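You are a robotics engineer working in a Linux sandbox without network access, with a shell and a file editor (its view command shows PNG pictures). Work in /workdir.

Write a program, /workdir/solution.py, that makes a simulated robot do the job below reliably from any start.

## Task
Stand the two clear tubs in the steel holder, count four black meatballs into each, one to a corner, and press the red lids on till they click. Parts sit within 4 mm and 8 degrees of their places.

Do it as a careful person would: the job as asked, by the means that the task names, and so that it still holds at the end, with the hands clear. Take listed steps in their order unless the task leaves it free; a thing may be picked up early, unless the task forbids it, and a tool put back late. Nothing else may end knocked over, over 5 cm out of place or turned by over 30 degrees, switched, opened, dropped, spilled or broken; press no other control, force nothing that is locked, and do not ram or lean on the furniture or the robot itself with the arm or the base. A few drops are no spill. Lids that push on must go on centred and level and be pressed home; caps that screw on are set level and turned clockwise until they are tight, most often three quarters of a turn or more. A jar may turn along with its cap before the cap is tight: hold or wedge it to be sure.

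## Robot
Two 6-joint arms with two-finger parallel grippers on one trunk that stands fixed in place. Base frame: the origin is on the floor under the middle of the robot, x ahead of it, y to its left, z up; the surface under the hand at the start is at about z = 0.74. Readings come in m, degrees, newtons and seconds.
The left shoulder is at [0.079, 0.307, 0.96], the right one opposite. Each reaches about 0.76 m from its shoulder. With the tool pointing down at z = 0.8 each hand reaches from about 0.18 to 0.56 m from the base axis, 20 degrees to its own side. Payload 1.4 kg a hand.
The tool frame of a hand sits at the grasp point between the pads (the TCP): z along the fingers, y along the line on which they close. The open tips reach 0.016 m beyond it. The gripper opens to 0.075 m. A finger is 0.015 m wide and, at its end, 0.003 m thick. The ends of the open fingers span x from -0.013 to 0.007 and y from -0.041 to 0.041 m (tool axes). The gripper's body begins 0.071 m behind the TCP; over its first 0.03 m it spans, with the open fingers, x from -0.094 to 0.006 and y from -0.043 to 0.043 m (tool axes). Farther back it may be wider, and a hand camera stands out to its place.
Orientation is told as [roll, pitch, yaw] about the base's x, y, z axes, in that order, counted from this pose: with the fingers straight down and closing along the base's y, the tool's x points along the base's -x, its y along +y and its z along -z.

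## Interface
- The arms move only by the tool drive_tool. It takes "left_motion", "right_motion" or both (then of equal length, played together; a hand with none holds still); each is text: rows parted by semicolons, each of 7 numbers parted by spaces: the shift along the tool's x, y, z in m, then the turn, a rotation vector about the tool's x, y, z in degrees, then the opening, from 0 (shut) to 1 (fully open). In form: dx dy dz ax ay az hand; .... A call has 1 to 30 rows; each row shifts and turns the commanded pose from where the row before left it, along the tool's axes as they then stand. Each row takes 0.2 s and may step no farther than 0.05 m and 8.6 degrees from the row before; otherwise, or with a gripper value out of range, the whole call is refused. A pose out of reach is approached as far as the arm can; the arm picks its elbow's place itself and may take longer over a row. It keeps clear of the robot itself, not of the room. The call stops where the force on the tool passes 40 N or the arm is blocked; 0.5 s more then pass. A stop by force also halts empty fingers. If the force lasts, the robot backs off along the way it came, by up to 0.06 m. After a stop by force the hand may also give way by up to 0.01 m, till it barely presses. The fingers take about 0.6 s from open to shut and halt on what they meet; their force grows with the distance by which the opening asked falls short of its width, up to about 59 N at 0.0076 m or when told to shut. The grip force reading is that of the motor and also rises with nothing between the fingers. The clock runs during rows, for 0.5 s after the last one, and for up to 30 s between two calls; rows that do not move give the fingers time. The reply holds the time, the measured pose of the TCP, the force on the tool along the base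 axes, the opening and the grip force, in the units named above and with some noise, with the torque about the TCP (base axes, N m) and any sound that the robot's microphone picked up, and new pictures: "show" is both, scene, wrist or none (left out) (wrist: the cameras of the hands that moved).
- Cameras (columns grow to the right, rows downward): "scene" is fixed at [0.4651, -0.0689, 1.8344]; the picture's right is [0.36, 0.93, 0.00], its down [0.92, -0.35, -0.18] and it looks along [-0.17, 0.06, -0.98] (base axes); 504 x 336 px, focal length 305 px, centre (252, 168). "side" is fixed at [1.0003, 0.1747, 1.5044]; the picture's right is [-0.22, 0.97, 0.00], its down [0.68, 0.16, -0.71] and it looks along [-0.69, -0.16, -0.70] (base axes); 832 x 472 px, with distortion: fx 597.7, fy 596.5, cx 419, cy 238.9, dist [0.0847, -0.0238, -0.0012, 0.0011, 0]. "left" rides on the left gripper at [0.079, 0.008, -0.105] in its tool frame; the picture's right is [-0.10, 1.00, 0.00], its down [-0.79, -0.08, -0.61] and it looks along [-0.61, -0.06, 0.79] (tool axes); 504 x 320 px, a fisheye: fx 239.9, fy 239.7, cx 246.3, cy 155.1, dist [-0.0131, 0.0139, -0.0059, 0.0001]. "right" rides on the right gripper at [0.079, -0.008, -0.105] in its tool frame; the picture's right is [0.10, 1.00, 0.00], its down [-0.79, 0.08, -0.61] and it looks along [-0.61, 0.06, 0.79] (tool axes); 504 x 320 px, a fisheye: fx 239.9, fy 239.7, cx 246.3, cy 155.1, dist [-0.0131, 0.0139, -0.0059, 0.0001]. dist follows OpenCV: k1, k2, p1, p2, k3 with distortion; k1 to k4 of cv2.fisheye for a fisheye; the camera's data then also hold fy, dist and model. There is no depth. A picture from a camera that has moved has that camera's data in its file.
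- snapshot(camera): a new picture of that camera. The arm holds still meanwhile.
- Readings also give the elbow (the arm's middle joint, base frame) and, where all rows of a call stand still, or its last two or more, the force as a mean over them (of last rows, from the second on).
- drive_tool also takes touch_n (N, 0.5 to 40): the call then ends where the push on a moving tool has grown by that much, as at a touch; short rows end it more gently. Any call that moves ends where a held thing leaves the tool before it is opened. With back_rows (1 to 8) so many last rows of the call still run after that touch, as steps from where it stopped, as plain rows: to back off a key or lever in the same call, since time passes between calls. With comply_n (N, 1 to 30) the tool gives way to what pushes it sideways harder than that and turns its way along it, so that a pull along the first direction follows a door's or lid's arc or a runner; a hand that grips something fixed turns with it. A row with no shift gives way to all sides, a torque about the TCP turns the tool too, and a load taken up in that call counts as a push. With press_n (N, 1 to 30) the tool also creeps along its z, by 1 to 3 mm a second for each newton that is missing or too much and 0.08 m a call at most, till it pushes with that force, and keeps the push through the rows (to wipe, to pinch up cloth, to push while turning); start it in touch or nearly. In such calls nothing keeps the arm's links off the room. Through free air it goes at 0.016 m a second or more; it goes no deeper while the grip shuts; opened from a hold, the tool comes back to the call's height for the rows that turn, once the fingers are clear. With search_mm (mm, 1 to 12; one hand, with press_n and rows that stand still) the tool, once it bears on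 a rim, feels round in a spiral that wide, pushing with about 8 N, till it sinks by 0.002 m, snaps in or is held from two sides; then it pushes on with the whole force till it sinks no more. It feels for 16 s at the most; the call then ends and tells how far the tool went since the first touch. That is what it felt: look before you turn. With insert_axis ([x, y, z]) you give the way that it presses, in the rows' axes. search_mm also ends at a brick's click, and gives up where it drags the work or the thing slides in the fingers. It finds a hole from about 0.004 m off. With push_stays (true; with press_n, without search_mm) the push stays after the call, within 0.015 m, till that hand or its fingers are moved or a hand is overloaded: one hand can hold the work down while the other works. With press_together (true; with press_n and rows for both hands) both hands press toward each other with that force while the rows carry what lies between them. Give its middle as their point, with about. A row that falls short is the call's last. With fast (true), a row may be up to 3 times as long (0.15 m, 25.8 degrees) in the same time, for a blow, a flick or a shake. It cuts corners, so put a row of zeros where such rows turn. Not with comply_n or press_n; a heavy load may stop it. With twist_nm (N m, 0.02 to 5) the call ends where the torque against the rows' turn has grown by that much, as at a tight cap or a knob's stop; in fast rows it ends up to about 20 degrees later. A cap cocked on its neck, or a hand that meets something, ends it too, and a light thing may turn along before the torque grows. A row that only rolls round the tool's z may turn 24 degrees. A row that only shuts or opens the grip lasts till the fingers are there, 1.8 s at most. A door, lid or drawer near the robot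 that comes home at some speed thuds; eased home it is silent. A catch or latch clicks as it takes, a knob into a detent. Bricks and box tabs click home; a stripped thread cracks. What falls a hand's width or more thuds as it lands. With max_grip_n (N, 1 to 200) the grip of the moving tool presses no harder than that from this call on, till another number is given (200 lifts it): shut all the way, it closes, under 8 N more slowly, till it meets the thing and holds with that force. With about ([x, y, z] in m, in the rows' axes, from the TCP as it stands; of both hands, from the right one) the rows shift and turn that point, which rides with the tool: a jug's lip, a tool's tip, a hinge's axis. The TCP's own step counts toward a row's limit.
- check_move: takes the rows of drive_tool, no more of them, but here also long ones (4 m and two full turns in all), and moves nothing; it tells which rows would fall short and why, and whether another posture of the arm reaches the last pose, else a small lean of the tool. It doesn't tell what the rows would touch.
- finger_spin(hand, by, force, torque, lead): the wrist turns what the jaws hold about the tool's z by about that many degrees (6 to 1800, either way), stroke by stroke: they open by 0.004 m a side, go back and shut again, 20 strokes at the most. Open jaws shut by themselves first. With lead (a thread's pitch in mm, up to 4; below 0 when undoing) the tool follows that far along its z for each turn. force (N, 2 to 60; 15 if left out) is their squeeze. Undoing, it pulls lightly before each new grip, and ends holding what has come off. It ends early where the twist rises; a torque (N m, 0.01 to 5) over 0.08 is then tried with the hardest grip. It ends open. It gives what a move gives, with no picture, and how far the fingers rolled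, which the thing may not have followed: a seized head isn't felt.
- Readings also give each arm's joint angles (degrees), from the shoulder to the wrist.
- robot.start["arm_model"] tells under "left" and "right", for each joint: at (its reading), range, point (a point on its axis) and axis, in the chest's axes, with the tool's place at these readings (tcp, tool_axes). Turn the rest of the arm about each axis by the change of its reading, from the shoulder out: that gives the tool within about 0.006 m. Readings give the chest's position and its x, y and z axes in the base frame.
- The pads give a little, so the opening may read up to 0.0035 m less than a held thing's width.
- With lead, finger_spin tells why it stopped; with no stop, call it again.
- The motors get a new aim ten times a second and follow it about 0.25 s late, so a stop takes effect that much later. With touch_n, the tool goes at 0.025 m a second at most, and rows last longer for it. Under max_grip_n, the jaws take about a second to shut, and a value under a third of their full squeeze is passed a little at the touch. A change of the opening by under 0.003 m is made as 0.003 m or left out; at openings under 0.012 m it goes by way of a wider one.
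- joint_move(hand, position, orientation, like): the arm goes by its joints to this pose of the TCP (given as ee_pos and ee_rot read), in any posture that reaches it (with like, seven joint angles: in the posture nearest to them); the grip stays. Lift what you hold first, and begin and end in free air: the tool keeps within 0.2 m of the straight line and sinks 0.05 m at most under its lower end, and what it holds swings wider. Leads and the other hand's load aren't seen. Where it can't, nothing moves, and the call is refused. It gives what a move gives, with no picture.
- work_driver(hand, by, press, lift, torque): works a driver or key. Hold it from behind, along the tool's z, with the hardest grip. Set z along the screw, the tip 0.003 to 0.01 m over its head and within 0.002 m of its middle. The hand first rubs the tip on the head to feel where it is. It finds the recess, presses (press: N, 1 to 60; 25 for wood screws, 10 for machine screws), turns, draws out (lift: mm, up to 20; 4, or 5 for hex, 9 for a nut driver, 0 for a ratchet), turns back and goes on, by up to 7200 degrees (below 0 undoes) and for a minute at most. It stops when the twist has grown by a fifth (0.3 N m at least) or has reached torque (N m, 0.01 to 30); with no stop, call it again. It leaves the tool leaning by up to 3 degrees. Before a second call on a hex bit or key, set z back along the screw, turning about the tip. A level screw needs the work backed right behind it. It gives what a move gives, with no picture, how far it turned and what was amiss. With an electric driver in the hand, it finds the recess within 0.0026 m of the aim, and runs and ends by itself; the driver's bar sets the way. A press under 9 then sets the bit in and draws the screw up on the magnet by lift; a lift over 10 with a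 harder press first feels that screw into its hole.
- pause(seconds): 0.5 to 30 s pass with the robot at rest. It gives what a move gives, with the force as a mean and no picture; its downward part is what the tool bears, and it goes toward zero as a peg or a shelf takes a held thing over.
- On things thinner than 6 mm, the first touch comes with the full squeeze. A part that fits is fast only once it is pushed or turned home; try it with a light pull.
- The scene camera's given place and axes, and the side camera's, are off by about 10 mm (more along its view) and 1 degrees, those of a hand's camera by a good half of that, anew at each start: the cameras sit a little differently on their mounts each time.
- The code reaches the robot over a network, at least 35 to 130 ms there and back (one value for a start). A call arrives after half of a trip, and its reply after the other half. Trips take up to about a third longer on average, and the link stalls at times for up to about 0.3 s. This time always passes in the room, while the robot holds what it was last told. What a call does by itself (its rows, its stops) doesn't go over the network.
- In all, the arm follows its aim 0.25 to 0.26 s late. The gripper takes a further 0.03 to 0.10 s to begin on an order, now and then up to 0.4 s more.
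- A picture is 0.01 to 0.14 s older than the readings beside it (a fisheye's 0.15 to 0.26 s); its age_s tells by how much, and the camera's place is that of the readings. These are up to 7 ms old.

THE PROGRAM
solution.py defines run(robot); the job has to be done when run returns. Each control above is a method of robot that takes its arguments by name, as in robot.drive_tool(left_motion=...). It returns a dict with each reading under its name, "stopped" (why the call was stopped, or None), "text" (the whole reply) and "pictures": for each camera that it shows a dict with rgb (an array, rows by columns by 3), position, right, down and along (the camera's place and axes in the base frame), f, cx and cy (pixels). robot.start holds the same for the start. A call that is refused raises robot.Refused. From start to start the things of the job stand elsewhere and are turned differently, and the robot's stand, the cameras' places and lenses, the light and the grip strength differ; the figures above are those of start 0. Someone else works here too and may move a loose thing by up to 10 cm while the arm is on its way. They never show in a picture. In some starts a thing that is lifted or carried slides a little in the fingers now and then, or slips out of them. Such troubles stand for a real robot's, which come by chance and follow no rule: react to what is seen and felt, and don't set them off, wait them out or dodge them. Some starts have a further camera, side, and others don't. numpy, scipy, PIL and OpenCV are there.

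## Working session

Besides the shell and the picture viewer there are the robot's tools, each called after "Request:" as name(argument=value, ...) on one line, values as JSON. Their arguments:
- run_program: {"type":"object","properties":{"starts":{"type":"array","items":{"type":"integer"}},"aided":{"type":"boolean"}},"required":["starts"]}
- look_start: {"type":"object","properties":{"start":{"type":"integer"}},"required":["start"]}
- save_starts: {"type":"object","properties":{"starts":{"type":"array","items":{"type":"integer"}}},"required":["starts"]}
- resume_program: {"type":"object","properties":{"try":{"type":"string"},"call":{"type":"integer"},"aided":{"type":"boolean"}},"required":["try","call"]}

Start 0 reads:
clock: 0.0
left_ee_pos: [0.2901, 0.413, 0.9662]
left_ee_rot: [0.4, 1.6, 0.7]
left_wrist_force: [0.5, 0.7, -0.6]
left_wrist_torque: [0.02, 0.02, 0.0]
left_gripper_width: 0.075
left_grasp_force: 0.0
left_joint angles: [-22.0, 6.7, 0.0, 101.0, 73.7, 90.9, -21.3]
left_elbow: [0.1069, 0.3191, 1.222]
right_ee_pos: [0.222, -0.5041, 1.0221]
right_ee_rot: [-0.6, 0.5, -0.6]
right_wrist_force: [0.2, 0.1, 0.4]
right_wrist_torque: [0.0, -0.02, 0.02]
right_gripper_width: 0.075
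right_grasp_force: 0.1
right_joint angles: [-44.2, 4.6, 0.0, 90.3, 85.1, 90.8, -43.6]
right_elbow: [0.089, -0.329, 1.2228]
chest position: [0.0003, -0.0001, 0.96]
chest axes: [[1.0, -0.0002, 0.0], [0.0002, 1.0, 0.0], [0.0, 0.0, 1.0]]
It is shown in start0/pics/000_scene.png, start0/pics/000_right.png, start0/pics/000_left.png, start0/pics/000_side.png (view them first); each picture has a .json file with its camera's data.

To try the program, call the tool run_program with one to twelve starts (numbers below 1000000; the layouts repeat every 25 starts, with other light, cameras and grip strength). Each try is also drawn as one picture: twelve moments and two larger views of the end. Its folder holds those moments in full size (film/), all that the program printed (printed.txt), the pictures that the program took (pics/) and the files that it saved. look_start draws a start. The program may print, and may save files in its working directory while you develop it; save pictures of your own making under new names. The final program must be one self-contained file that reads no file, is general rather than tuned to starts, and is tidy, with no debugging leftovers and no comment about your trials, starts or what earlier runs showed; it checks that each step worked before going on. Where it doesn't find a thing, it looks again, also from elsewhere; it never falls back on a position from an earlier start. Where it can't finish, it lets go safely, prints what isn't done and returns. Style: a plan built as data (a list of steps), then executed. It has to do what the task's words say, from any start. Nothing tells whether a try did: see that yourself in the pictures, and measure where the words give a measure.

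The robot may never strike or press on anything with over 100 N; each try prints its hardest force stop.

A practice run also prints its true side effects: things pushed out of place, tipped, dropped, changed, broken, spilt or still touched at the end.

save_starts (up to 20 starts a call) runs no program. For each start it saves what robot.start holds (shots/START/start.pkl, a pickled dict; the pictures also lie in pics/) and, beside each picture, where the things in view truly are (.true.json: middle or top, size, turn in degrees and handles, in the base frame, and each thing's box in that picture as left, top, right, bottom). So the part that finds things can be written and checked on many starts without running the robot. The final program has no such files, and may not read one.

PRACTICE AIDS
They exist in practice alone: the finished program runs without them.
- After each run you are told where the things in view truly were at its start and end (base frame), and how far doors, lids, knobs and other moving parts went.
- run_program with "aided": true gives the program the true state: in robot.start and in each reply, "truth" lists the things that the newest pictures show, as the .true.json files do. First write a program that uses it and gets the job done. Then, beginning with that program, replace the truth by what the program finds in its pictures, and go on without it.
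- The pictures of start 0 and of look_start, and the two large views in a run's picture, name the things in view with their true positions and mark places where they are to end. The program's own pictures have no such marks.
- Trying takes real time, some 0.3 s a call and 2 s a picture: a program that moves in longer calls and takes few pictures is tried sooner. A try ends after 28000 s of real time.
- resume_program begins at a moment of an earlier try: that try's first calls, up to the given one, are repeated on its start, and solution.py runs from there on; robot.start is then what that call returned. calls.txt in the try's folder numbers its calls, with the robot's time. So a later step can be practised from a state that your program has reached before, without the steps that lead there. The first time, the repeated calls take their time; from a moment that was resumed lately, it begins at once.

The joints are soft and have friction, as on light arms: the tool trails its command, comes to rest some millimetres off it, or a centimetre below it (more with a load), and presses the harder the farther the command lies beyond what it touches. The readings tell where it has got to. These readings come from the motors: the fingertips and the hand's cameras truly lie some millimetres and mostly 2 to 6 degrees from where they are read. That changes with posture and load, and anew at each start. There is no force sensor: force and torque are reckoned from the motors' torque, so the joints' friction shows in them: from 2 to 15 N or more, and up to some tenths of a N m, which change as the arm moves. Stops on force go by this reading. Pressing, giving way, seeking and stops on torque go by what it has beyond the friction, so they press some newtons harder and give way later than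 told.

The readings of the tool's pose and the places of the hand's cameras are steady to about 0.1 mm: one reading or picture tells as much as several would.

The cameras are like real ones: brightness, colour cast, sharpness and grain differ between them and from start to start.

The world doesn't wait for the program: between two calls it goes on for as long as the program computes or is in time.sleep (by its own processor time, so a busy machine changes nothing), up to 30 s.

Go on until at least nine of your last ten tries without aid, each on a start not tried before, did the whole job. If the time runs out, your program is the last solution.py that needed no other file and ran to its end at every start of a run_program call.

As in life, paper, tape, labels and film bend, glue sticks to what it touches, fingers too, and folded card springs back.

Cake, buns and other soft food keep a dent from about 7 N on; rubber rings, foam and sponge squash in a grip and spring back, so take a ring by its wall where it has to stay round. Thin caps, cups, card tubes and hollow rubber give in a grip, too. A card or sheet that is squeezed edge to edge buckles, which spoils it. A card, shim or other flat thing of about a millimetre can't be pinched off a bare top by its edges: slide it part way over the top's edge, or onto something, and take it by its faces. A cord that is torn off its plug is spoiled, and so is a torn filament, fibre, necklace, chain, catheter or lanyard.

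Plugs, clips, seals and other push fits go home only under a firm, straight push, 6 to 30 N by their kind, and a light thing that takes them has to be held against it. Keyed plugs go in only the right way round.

```bash
cd /workdir; ls -laR . | head -50; for f in start0/pics/*.json; do echo $f; cat $f; echo; done; nproc; python3 -V; pip list 2>/dev/null
```

```text
.:
total 16
drwxr-xr-x  4 agent agent 4096 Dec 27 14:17 .
drwxr-xr-x 22 root  root  4096 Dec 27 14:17 ..
drwxr-xr-x  2 agent agent 4096 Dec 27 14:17 pics
drwxr-xr-x  3 agent agent 4096 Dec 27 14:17 start0

./pics:
total 8
drwxr-xr-x 2 agent agent 4096 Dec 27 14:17 .
drwxr-xr-x 4 agent agent 4096 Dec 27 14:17 ..

./start0:
total 12
drwxr-xr-x 3 agent agent 4096 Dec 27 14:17 .
drwxr-xr-x 4 agent agent 4096 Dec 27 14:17 ..
drwxr-xr-x 2 agent agent 4096 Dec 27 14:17 pics

./start0/pics:
total 1348
drwxr-xr-x 2 agent agent   4096 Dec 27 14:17 .
drwxr-xr-x 3 agent agent   4096 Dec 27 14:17 ..
-rw-r--r-- 1 agent agent    274 Jan  1  1970 000_left.json
-rw-r--r-- 1 agent agent 239760 Jan  1  1970 000_left.png
-rw-r--r-- 1 agent agent    272 Jan  1  1970 000_right.json
-rw-r--r-- 1 agent agent 232625 Jan  1  1970 000_right.png
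-rw-r--r-- 1 agent agent    197 Jan  1  1970 000_scene.json
-rw-r--r-- 1 agent agent 269630 Jan  1  1970 000_scene.png
-rw-r--r-- 1 agent agent    275 Jan  1  1970 000_side.json
-rw-r--r-- 1 agent agent 606834 Jan  1  1970 000_side.png
start0/pics/000_left.json
{"position": [0.2139, 0.4187, 1.0732], "right": [0.0832, 0.9965, 0.0036], "down": [0.8052, -0.0693, 0.589], "along": [0.5873, -0.046, -0.8081], "f": 239.9, "cx": 246.3, "cy": 155.1, "fy": 239.7, "dist": [-0.0131, 0.0139, -0.0059, 0.0001], "model": "fisheye", "age_s": 0.175}
start0/pics/000_right.json
{"position": [0.1444, -0.5094, 1.126], "right": [-0.09, 0.9959, -0.0097], "down": [0.7934, 0.0775, 0.6038], "along": [0.602, 0.0467, -0.7971], "f": 239.9, "cx": 246.3, "cy": 155.1, "fy": 239.7, "dist": [-0.0131, 0.0139, -0.0059, 0.0001], "model": "fisheye", "age_s": 0.17}
start0/pics/000_scene.json
{"position": [0.4651, -0.0689, 1.8344], "right": [0.357, 0.9341, 0.0], "down": [0.9187, -0.3511, -0.1807], "along": [-0.1688, 0.0645, -0.9835], "f": 304.8, "cx": 252.0, "cy": 168.0, "age_s": 0.062}
start0/pics/000_side.json
{"position": [1.0003, 0.1747, 1.5044], "right": [-0.222, 0.975, 0.0], "down": [0.6847, 0.1559, -0.7119], "along": [-0.6942, -0.1581, -0.7022], "f": 597.7, "cx": 419.0, "cy": 238.9, "fy": 596.5, "dist": [0.0847, -0.0238, -0.0012, 0.0011, 0], "model": "radial", "age_s": 0.106}
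2
Python 3.13.15
```

View /workdir/start0/pics/000_scene.png

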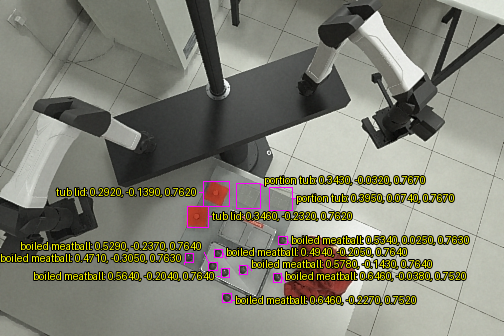

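View /workdir/start0/pics/000_side.png

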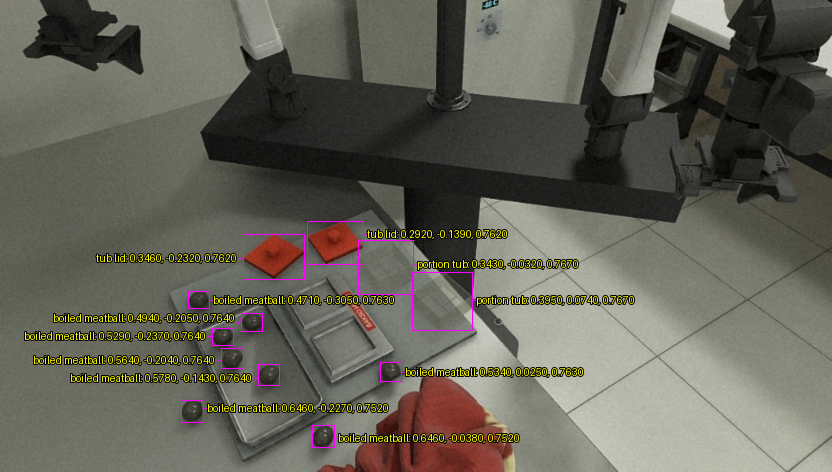

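View /workdir/start0/pics/000_left.png

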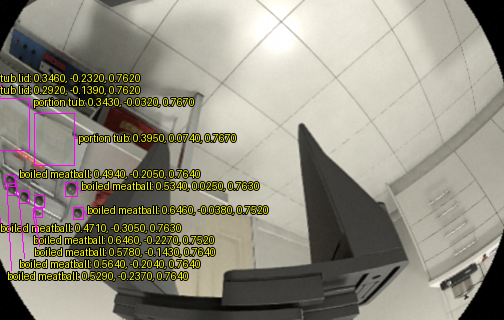

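View /workdir/start0/pics/000_right.png

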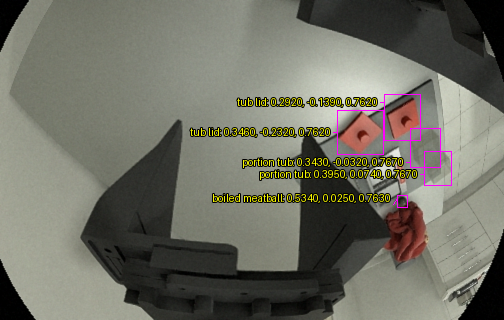

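Request:
save_starts(starts=[0,1,2,3,4,5,6,7,8,9,10,11,12,13,14,15,16,17,18,19])

```text
shots/0: start.pkl, pics/000_scene.true.json, pics/000_right.true.json, pics/000_left.true.json, pics/000_side.true.json
shots/1: start.pkl, pics/000_scene.true.json, pics/000_right.true.json, pics/000_left.true.json, pics/000_side.true.json
shots/2: start.pkl, pics/000_scene.true.json, pics/000_right.true.json, pics/000_left.true.json, pics/000_side.true.json
shots/3: start.pkl, pics/000_scene.true.json, pics/000_right.true.json, pics/000_left.true.json, pics/000_side.true.json
shots/4: start.pkl, pics/000_scene.true.json, pics/000_right.true.json, pics/000_left.true.json, pics/000_side.true.json
shots/5: start.pkl, pics/000_scene.true.json, pics/000_right.true.json, pics/000_left.true.json, pics/000_side.true.json
shots/6: start.pkl, pics/000_scene.true.json, pics/000_right.true.json, pics/000_left.true.json, pics/000_side.true.json
shots/7: start.pkl, pics/000_scene.true.json, pics/000_right.true.json, pics/000_left.true.json, pics/000_side.true.json
shots/8: start.pkl, pics/000_scene.true.json, pics/000_right.true.json, pics/000_left.true.json, pics/000_side.true.json
shots/9: start.pkl, pics/000_scene.true.json, pics/000_right.true.json, pics/000_left.true.json, pics/000_side.true.json
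shots/10: start.pkl, pics/000_scene.true.json, pics/000_right.true.json, pics/000_left.true.json, pics/000_side.true.json
shots/11: start.pkl, pics/000_scene.true.json, pics/000_right.true.json, pics/000_left.true.json, pics/000_side.true.json
shots/12: start.pkl, pics/000_scene.true.json, pics/000_right.true.json, pics/000_left.true.json, pics/000_side.true.json
shots/13: start.pkl, pics/000_scene.true.json, pics/000_right.true.json, pics/000_left.true.json, pics/000_side.true.json
shots/14: start.pkl, pics/000_scene.true.json, pics/000_right.true.json, pics/000_left.true.json, pics/000_side.true.json
shots/15: start.pkl, pics/000_scene.true.json, pics/000_right.true.json, pics/000_left.true.json, pics/000_side.true.json
shots/16: start.pkl, pics/000_scene.true.json, pics/000_right.true.json, pics/000_left.true.json, pics/000_side.true.json
shots/17: start.pkl, pics/000_scene.true.json, pics/000_right.true.json, pics/000_left.true.json, pics/000_side.true.json
shots/18: start.pkl, pics/000_scene.true.json, pics/000_right.true.json, pics/000_left.true.json, pics/000_side.true.json
shots/19: start.pkl, pics/000_scene.true.json, pics/000_right.true.json, pics/000_left.true.json, pics/000_side.true.json
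```

```bash
cd /workdir; ls -la . shots shots/0 shots/0/pics; cat shots/0/pics/000_scene.true.json; echo; python3 -c "
import pickle
s=pickle.load(open('shots/0/start.pkl','rb'))
for k,v in s.items():
    if k=='pictures':
        for c,p in v.items(): print(c,{a:(b if a!='rgb' else b.shape) for a,b in p.items()})
    else: print(k,':',v)
"
```

```text
.:
total 20
drwxr-xr-x  5 agent agent 4096 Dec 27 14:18 .
drwxr-xr-x 22 root  root  4096 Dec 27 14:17 ..
drwxr-xr-x  2 agent agent 4096 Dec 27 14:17 pics
drwxr-xr-x 22 agent agent 4096 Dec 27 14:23 shots
drwxr-xr-x  3 agent agent 4096 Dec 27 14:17 start0

shots:
total 88
drwxr-xr-x 22 agent agent 4096 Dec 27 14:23 .
drwxr-xr-x  5 agent agent 4096 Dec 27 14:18 ..
drwxr-xr-x  3 agent agent 4096 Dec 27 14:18 0
drwxr-xr-x  3 agent agent 4096 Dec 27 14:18 1
drwxr-xr-x  3 agent agent 4096 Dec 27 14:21 10
drwxr-xr-x  3 agent agent 4096 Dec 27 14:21 11
drwxr-xr-x  3 agent agent 4096 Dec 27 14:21 12
drwxr-xr-x  3 agent agent 4096 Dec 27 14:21 13
drwxr-xr-x  3 agent agent 4096 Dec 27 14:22 14
drwxr-xr-x  3 agent agent 4096 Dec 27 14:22 15
drwxr-xr-x  3 agent agent 4096 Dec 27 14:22 16
drwxr-xr-x  3 agent agent 4096 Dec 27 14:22 17
drwxr-xr-x  3 agent agent 4096 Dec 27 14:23 18
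drwxr-xr-x  3 agent agent 4096 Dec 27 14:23 19
drwxr-xr-x  3 agent agent 4096 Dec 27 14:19 2
drwxr-xr-x  3 agent agent 4096 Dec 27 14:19 3
drwxr-xr-x  3 agent agent 4096 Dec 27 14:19 4
drwxr-xr-x  3 agent agent 4096 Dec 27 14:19 5
drwxr-xr-x  3 agent agent 4096 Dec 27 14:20 6
drwxr-xr-x  3 agent agent 4096 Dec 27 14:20 7
drwxr-xr-x  3 agent agent 4096 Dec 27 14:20 8
drwxr-xr-x  3 agent agent 4096 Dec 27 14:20 9

shots/0:
total 2612
drwxr-xr-x  3 agent agent    4096 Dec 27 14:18 .
drwxr-xr-x 22 agent agent    4096 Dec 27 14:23 ..
drwxr-xr-x  2 agent agent    4096 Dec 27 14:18 pics
-rw-r--r--  1 agent agent 2659175 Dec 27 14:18 start.pkl

shots/0/pics:
total 1348
drwxr-xr-x 2 agent agent   4096 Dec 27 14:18 .
drwxr-xr-x 3 agent agent   4096 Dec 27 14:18 ..
-rw-r--r-- 1 agent agent    274 Jan  1  1970 000_left.json
-rw-r--r-- 1 agent agent 220760 Jan  1  1970 000_left.png
-rw-r--r-- 1 agent agent   2110 Jan  1  1970 000_left.true.json
-rw-r--r-- 1 agent agent    272 Jan  1  1970 000_right.json
-rw-r--r-- 1 agent agent 235489 Jan  1  1970 000_right.png
-rw-r--r-- 1 agent agent   1931 Jan  1  1970 000_right.true.json
-rw-r--r-- 1 agent agent    197 Jan  1  1970 000_scene.json
-rw-r--r-- 1 agent agent 254555 Jan  1  1970 000_scene.png
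-rw-r--r-- 1 agent agent   2135 Jan  1  1970 000_scene.true.json
-rw-r--r-- 1 agent agent    275 Jan  1  1970 000_side.json
-rw-r--r-- 1 agent agent 622429 Jan  1  1970 000_side.png
-rw-r--r-- 1 agent agent   2135 Jan  1  1970 000_side.true.json
{"time_s": 0.0, "things": [{"name": "portion tub", "centre": [0.395, 0.074, 0.767], "size": [0.067, 0.067, 0.034], "yaw": 51.0, "tilt": 0, "foot_top_z": [0.75, 0.784], "box": [269, 187, 292, 210]}, {"name": "boiled meatball", "centre": [0.646, -0.038, 0.752], "size": [0.028, 0.028, 0.026], "yaw": 147.0, "tilt": 88, "foot_top_z": [0.732, 0.773], "box": [273, 273, 281, 282]}, {"name": "boiled meatball", "centre": [0.471, -0.305, 0.763], "size": [0.028, 0.028, 0.026], "yaw": -178.0, "tilt": 0, "foot_top_z": [0.75, 0.776], "box": [185, 253, 193, 262]}, {"name": "boiled meatball", "centre": [0.646, -0.227, 0.752], "size": [0.028, 0.028, 0.026], "yaw": 27.0, "tilt": 131, "foot_top_z": [0.728, 0.776], "box": [222, 293, 231, 302]}, {"name": "boiled meatball", "centre": [0.494, -0.205, 0.764], "size": [0.028, 0.028, 0.026], "yaw": -42.0, "tilt": 0, "foot_top_z": [0.751, 0.777], "box": [214, 249, 222, 257]}, {"name": "portion tub", "centre": [0.343, -0.032, 0.767], "size": [0.067, 0.067, 0.034], "yaw": -135.0, "tilt": 0, "foot_top_z": [0.75, 0.784], "box": [236, 183, 260, 208]}, {"name": "boiled meatball", "centre": [0.578, -0.143, 0.764], "size": [0.028, 0.028, 0.026], "yaw": 3.0, "tilt": 0, "foot_top_z": [0.751, 0.777], "box": [239, 265, 247, 274]}, {"name": "boiled meatball", "centre": [0.534, 0.025, 0.763], "size": [0.028, 0.028, 0.026], "yaw": -45.0, "tilt": 0, "foot_top_z": [0.75, 0.776], "box": [278, 236, 287, 244]}, {"name": "boiled meatball", "centre": [0.564, -0.204, 0.764], "size": [0.028, 0.028, 0.026], "yaw": -167.0, "tilt": 0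, "foot_top_z": [0.751, 0.777], "box": [221, 268, 229, 277]}, {"name": "boiled meatball", "centre": [0.529, -0.237, 0.764], "size": [0.028, 0.028, 0.026], "yaw": -33.0, "tilt": 0, "foot_top_z": [0.751, 0.777], "box": [208, 262, 217, 270]}, {"name": "tub lid", "centre": [0.292, -0.139, 0.762], "size": [0.072, 0.072, 0.025], "yaw": -135.0, "tilt": 0, "foot_top_z": [0.75, 0.775], "box": [203, 181, 229, 206]}, {"name": "tub lid", "centre": [0.346, -0.232, 0.762], "size": [0.072, 0.072, 0.025], "yaw": -113.0, "tilt": 0, "foot_top_z": [0.75, 0.775], "box": [187, 206, 208, 227]}]}
stopped : None
text : clock: 0.0
left_ee_pos: [0.2901, 0.413, 0.9662]
left_ee_rot: [0.4, 1.6, 0.7]
left_wrist_force: [0.5, 0.7, -0.6]
left_wrist_torque: [0.02, 0.02, 0.0]
left_gripper_width: 0.075
left_grasp_force: 0.0
left_joint angles: [-22.0, 6.7, 0.0, 101.0, 73.7, 90.9, -21.3]
left_elbow: [0.1069, 0.3191, 1.222]
right_ee_pos: [0.222, -0.5041, 1.0221]
right_ee_rot: [-0.6, 0.5, -0.6]
right_wrist_force: [0.2, 0.1, 0.4]
right_wrist_torque: [0.0, -0.02, 0.02]
right_gripper_width: 0.075
right_grasp_force: 0.1
right_joint angles: [-44.2, 4.6, 0.0, 90.3, 85.1, 90.8, -43.6]
right_elbow: [0.089, -0.329, 1.2228]
chest position: [0.0003, -0.0001, 0.96]
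chest axes: [[1.0, -0.0002, 0.0], [0.0002, 1.0, 0.0], [0.0, 0.0, 1.0]]
clock : 0.0
left_ee_pos : [0.2901, 0.413, 0.9662]
left_ee_rot : [0.4, 1.6, 0.7]
left_wrist_force : [0.5, 0.7, -0.6]
left_wrist_torque : [0.02, 0.02, 0.0]
left_gripper_width : 0.075
left_grasp_force : 0.0
left_joint angles : [-22.0, 6.7, 0.0, 101.0, 73.7, 90.9, -21.3]
left_elbow : [0.1069, 0.3191, 1.222]
right_ee_pos : [0.222, -0.5041, 1.0221]
right_ee_rot : [-0.6, 0.5, -0.6]
right_wrist_force : [0.2, 0.1, 0.4]
right_wrist_torque : [0.0, -0.02, 0.02]
right_gripper_width : 0.075
right_grasp_force : 0.1
right_joint angles : [-44.2, 4.6, 0.0, 90.3, 85.1, 90.8, -43.6]
right_elbow : [0.089, -0.329, 1.2228]
chest position : [0.0003, -0.0001, 0.96]
chest axes : [[1.0, -0.0002, 0.0], [0.0002, 1.0, 0.0], [0.0, 0.0, 1.0]]
scene {'position': array([ 0.4651, -0.0689,  1.8344]), 'right': array([0.357 , 0.9341, 0.    ]), 'down': array([ 0.9187, -0.3511, -0.1807]), 'along': array([-0.1688,  0.0645, -0.9835]), 'f': 304.8, 'cx': 252.0, 'cy': 168.0, 'age_s': 0.062, 'rgb': (336, 504, 3)}
right {'position': array([ 0.1444, -0.5094,  1.126 ]), 'right': array([-0.09  ,  0.9959, -0.0097]), 'down': array([0.7934, 0.0775, 0.6038]), 'along': array([ 0.602 ,  0.0467, -0.7971]), 'f': 239.9, 'cx': 246.3, 'cy': 155.1, 'fy': 239.7, 'dist': array([-0.0131,  0.0139, -0.0059,  0.0001]), 'model': 'fisheye', 'age_s': 0.17, 'rgb': (320, 504, 3)}
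left {'position': array([0.2139, 0.4187, 1.0732]), 'right': array([0.0832, 0.9965, 0.0036]), 'down': array([ 0.8052, -0.0693,  0.589 ]), 'along': array([ 0.5873, -0.046 , -0.8081]), 'f': 239.9, 'cx': 246.3, 'cy': 155.1, 'fy': 239.7, 'dist': array([-0.0131,  0.0139, -0.0059,  0.0001]), 'model': 'fisheye', 'age_s': 0.175, 'rgb': (320, 504, 3)}
side {'position': array([1.0003, 0.1747, 1.5044]), 'right': array([-0.222,  0.975,  0.   ]), 'down': array([ 0.6847,  0.1559, -0.7119]), 'along': array([-0.6942, -0.1581, -0.7022]), 'f': 597.7, 'cx': 419.0, 'cy': 238.9, 'fy': 596.5, 'dist': array([ 0.0847, -0.0238, -0.0012,  0.0011,  0.    ]), 'model': 'radial', 'age_s': 0.106, 'rgb': (472, 832, 3)}
arm_model : {'left': {'at': [-22.02, 6.69, 0.0, 100.97, 73.74, 90.95, -21.3], 'range': [[-148.0, 173.0], [-88.0, 118.0], [0.0, 0.0], [2.0, 175.0], [-88.0, 88.0], [2.0, 178.0], [-118.0, 118.0]], 'point': [[0.06, 0.3, -0.0409], [0.0786, 0.3075, 0.0], [0.0786, 0.3075, 0.0], [0.1071, 0.319, 0.2622], [0.3404, 0.4134, 0.2451], [0.3753, 0.4275, 0.1701], [0.3377, 0.4129, 0.1358]], 'axis': [[0.0, 0.0, -1.0], [-0.3749, 0.9271, 0.0], [0.0, 0.0, 0.0], [-0.3749, 0.9271, 0.0], [-0.3749, 0.9271, 0.0], [0.9268, 0.3748, -0.0244], [0.0288, -0.0062, 0.9996]], 'slides': [False, False, False, False, False, False, False], 'tcp': [0.2899, 0.4132, 0.0061], 'tool_axes': [[-0.9995, -0.0124, 0.0287], [-0.0122, 0.9999, 0.0065], [-0.0288, 0.0062, -0.9996]]}, 'right': {'at': [-44.22, 4.56, 0.0, 90.34, 85.07, 90.82, -43.65], 'range': [[-148.0, 173.0], [-88.0, 118.0], [0.0, 0.0], [2.0, 175.0], [-88.0, 88.0], [2.0, 178.0], [-118.0, 118.0]], 'point': [[0.06, -0.3, -0.0409], [0.0744, -0.3139, 0.0], [0.0744, -0.3139, 0.0], [0.0894, -0.3286, 0.2632], [0.268, -0.5024, 0.302], [0.2964, -0.53, 0.228], [0.2677, -0.5028, 0.1927]],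 'axis': [[0.0, 0.0, 1.0], [0.6974, 0.7167, 0.0], [0.0, 0.0, 0.0], [0.6974, 0.7167, 0.0], [0.6974, 0.7167, 0.0], [-0.7167, 0.6974, -0.0005], [-0.0096, -0.0106, -0.9999]], 'slides': [False, False, False, False, False, False, False], 'tcp': [0.2225, -0.5038, 0.0622], 'tool_axes': [[-0.9999, 0.0099, 0.0095], [0.0098, 0.9999, -0.0107], [-0.0096, -0.0106, -0.9999]]}}
```

```bash
cd /workdir; python3 -c "
import pickle,json,numpy as np
for i in range(20):
    s=pickle.load(open(f'shots/{i}/start.pkl','rb'))
    print('== start',i,[k for k in s if isinstance(s[k],dict)], s['left_ee_pos'],s['right_ee_pos'],s['chest position'],s['scene']['position'],s['scene']['f'],s['scene']['rgb'].shape, s['side']['position'], s['side']['rgb'].shape)
    t=json.load(open(f'shots/{i}/pics/000_scene.true.json'))['things']
    for n in ['portion tub','tub lid','boiled meatball']:
        print('  ',n,[(x['centre'],x['yaw'] if n!='boiled meatball' else '') for x in t if x['name']==n], set(tuple(x['size']) for x in t if x['name']==n))
    print('   other',[x for x in t if x['name'] not in ['portion tub','tub lid','boiled meatball']])
"
python3 -c "
from PIL import Image
for k in range(2):
  M=Image.new('RGB',(504*3,336*4))
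  for j in range(10):
    i=k*10+j
    M.paste(Image.open(f'shots/{i}/pics/000_scene.png'),(j%3*504,j//3*336))
  M.save(f'/tmp/m{k}.png')
"
```

```text
Traceback (most recent call last):
  File "<string>", line 5, in <module>
    print('== start',i,[k for k in s if isinstance(s[k],dict)], s['left_ee_pos'],s['right_ee_pos'],s['chest position'],s['scene']['position'],s['scene']['f'],s['scene']['rgb'].shape, s['side']['position'], s['side']['rgb'].shape)
                                                                                                                       ~^^^^^^^^^
KeyError: 'scene'
```

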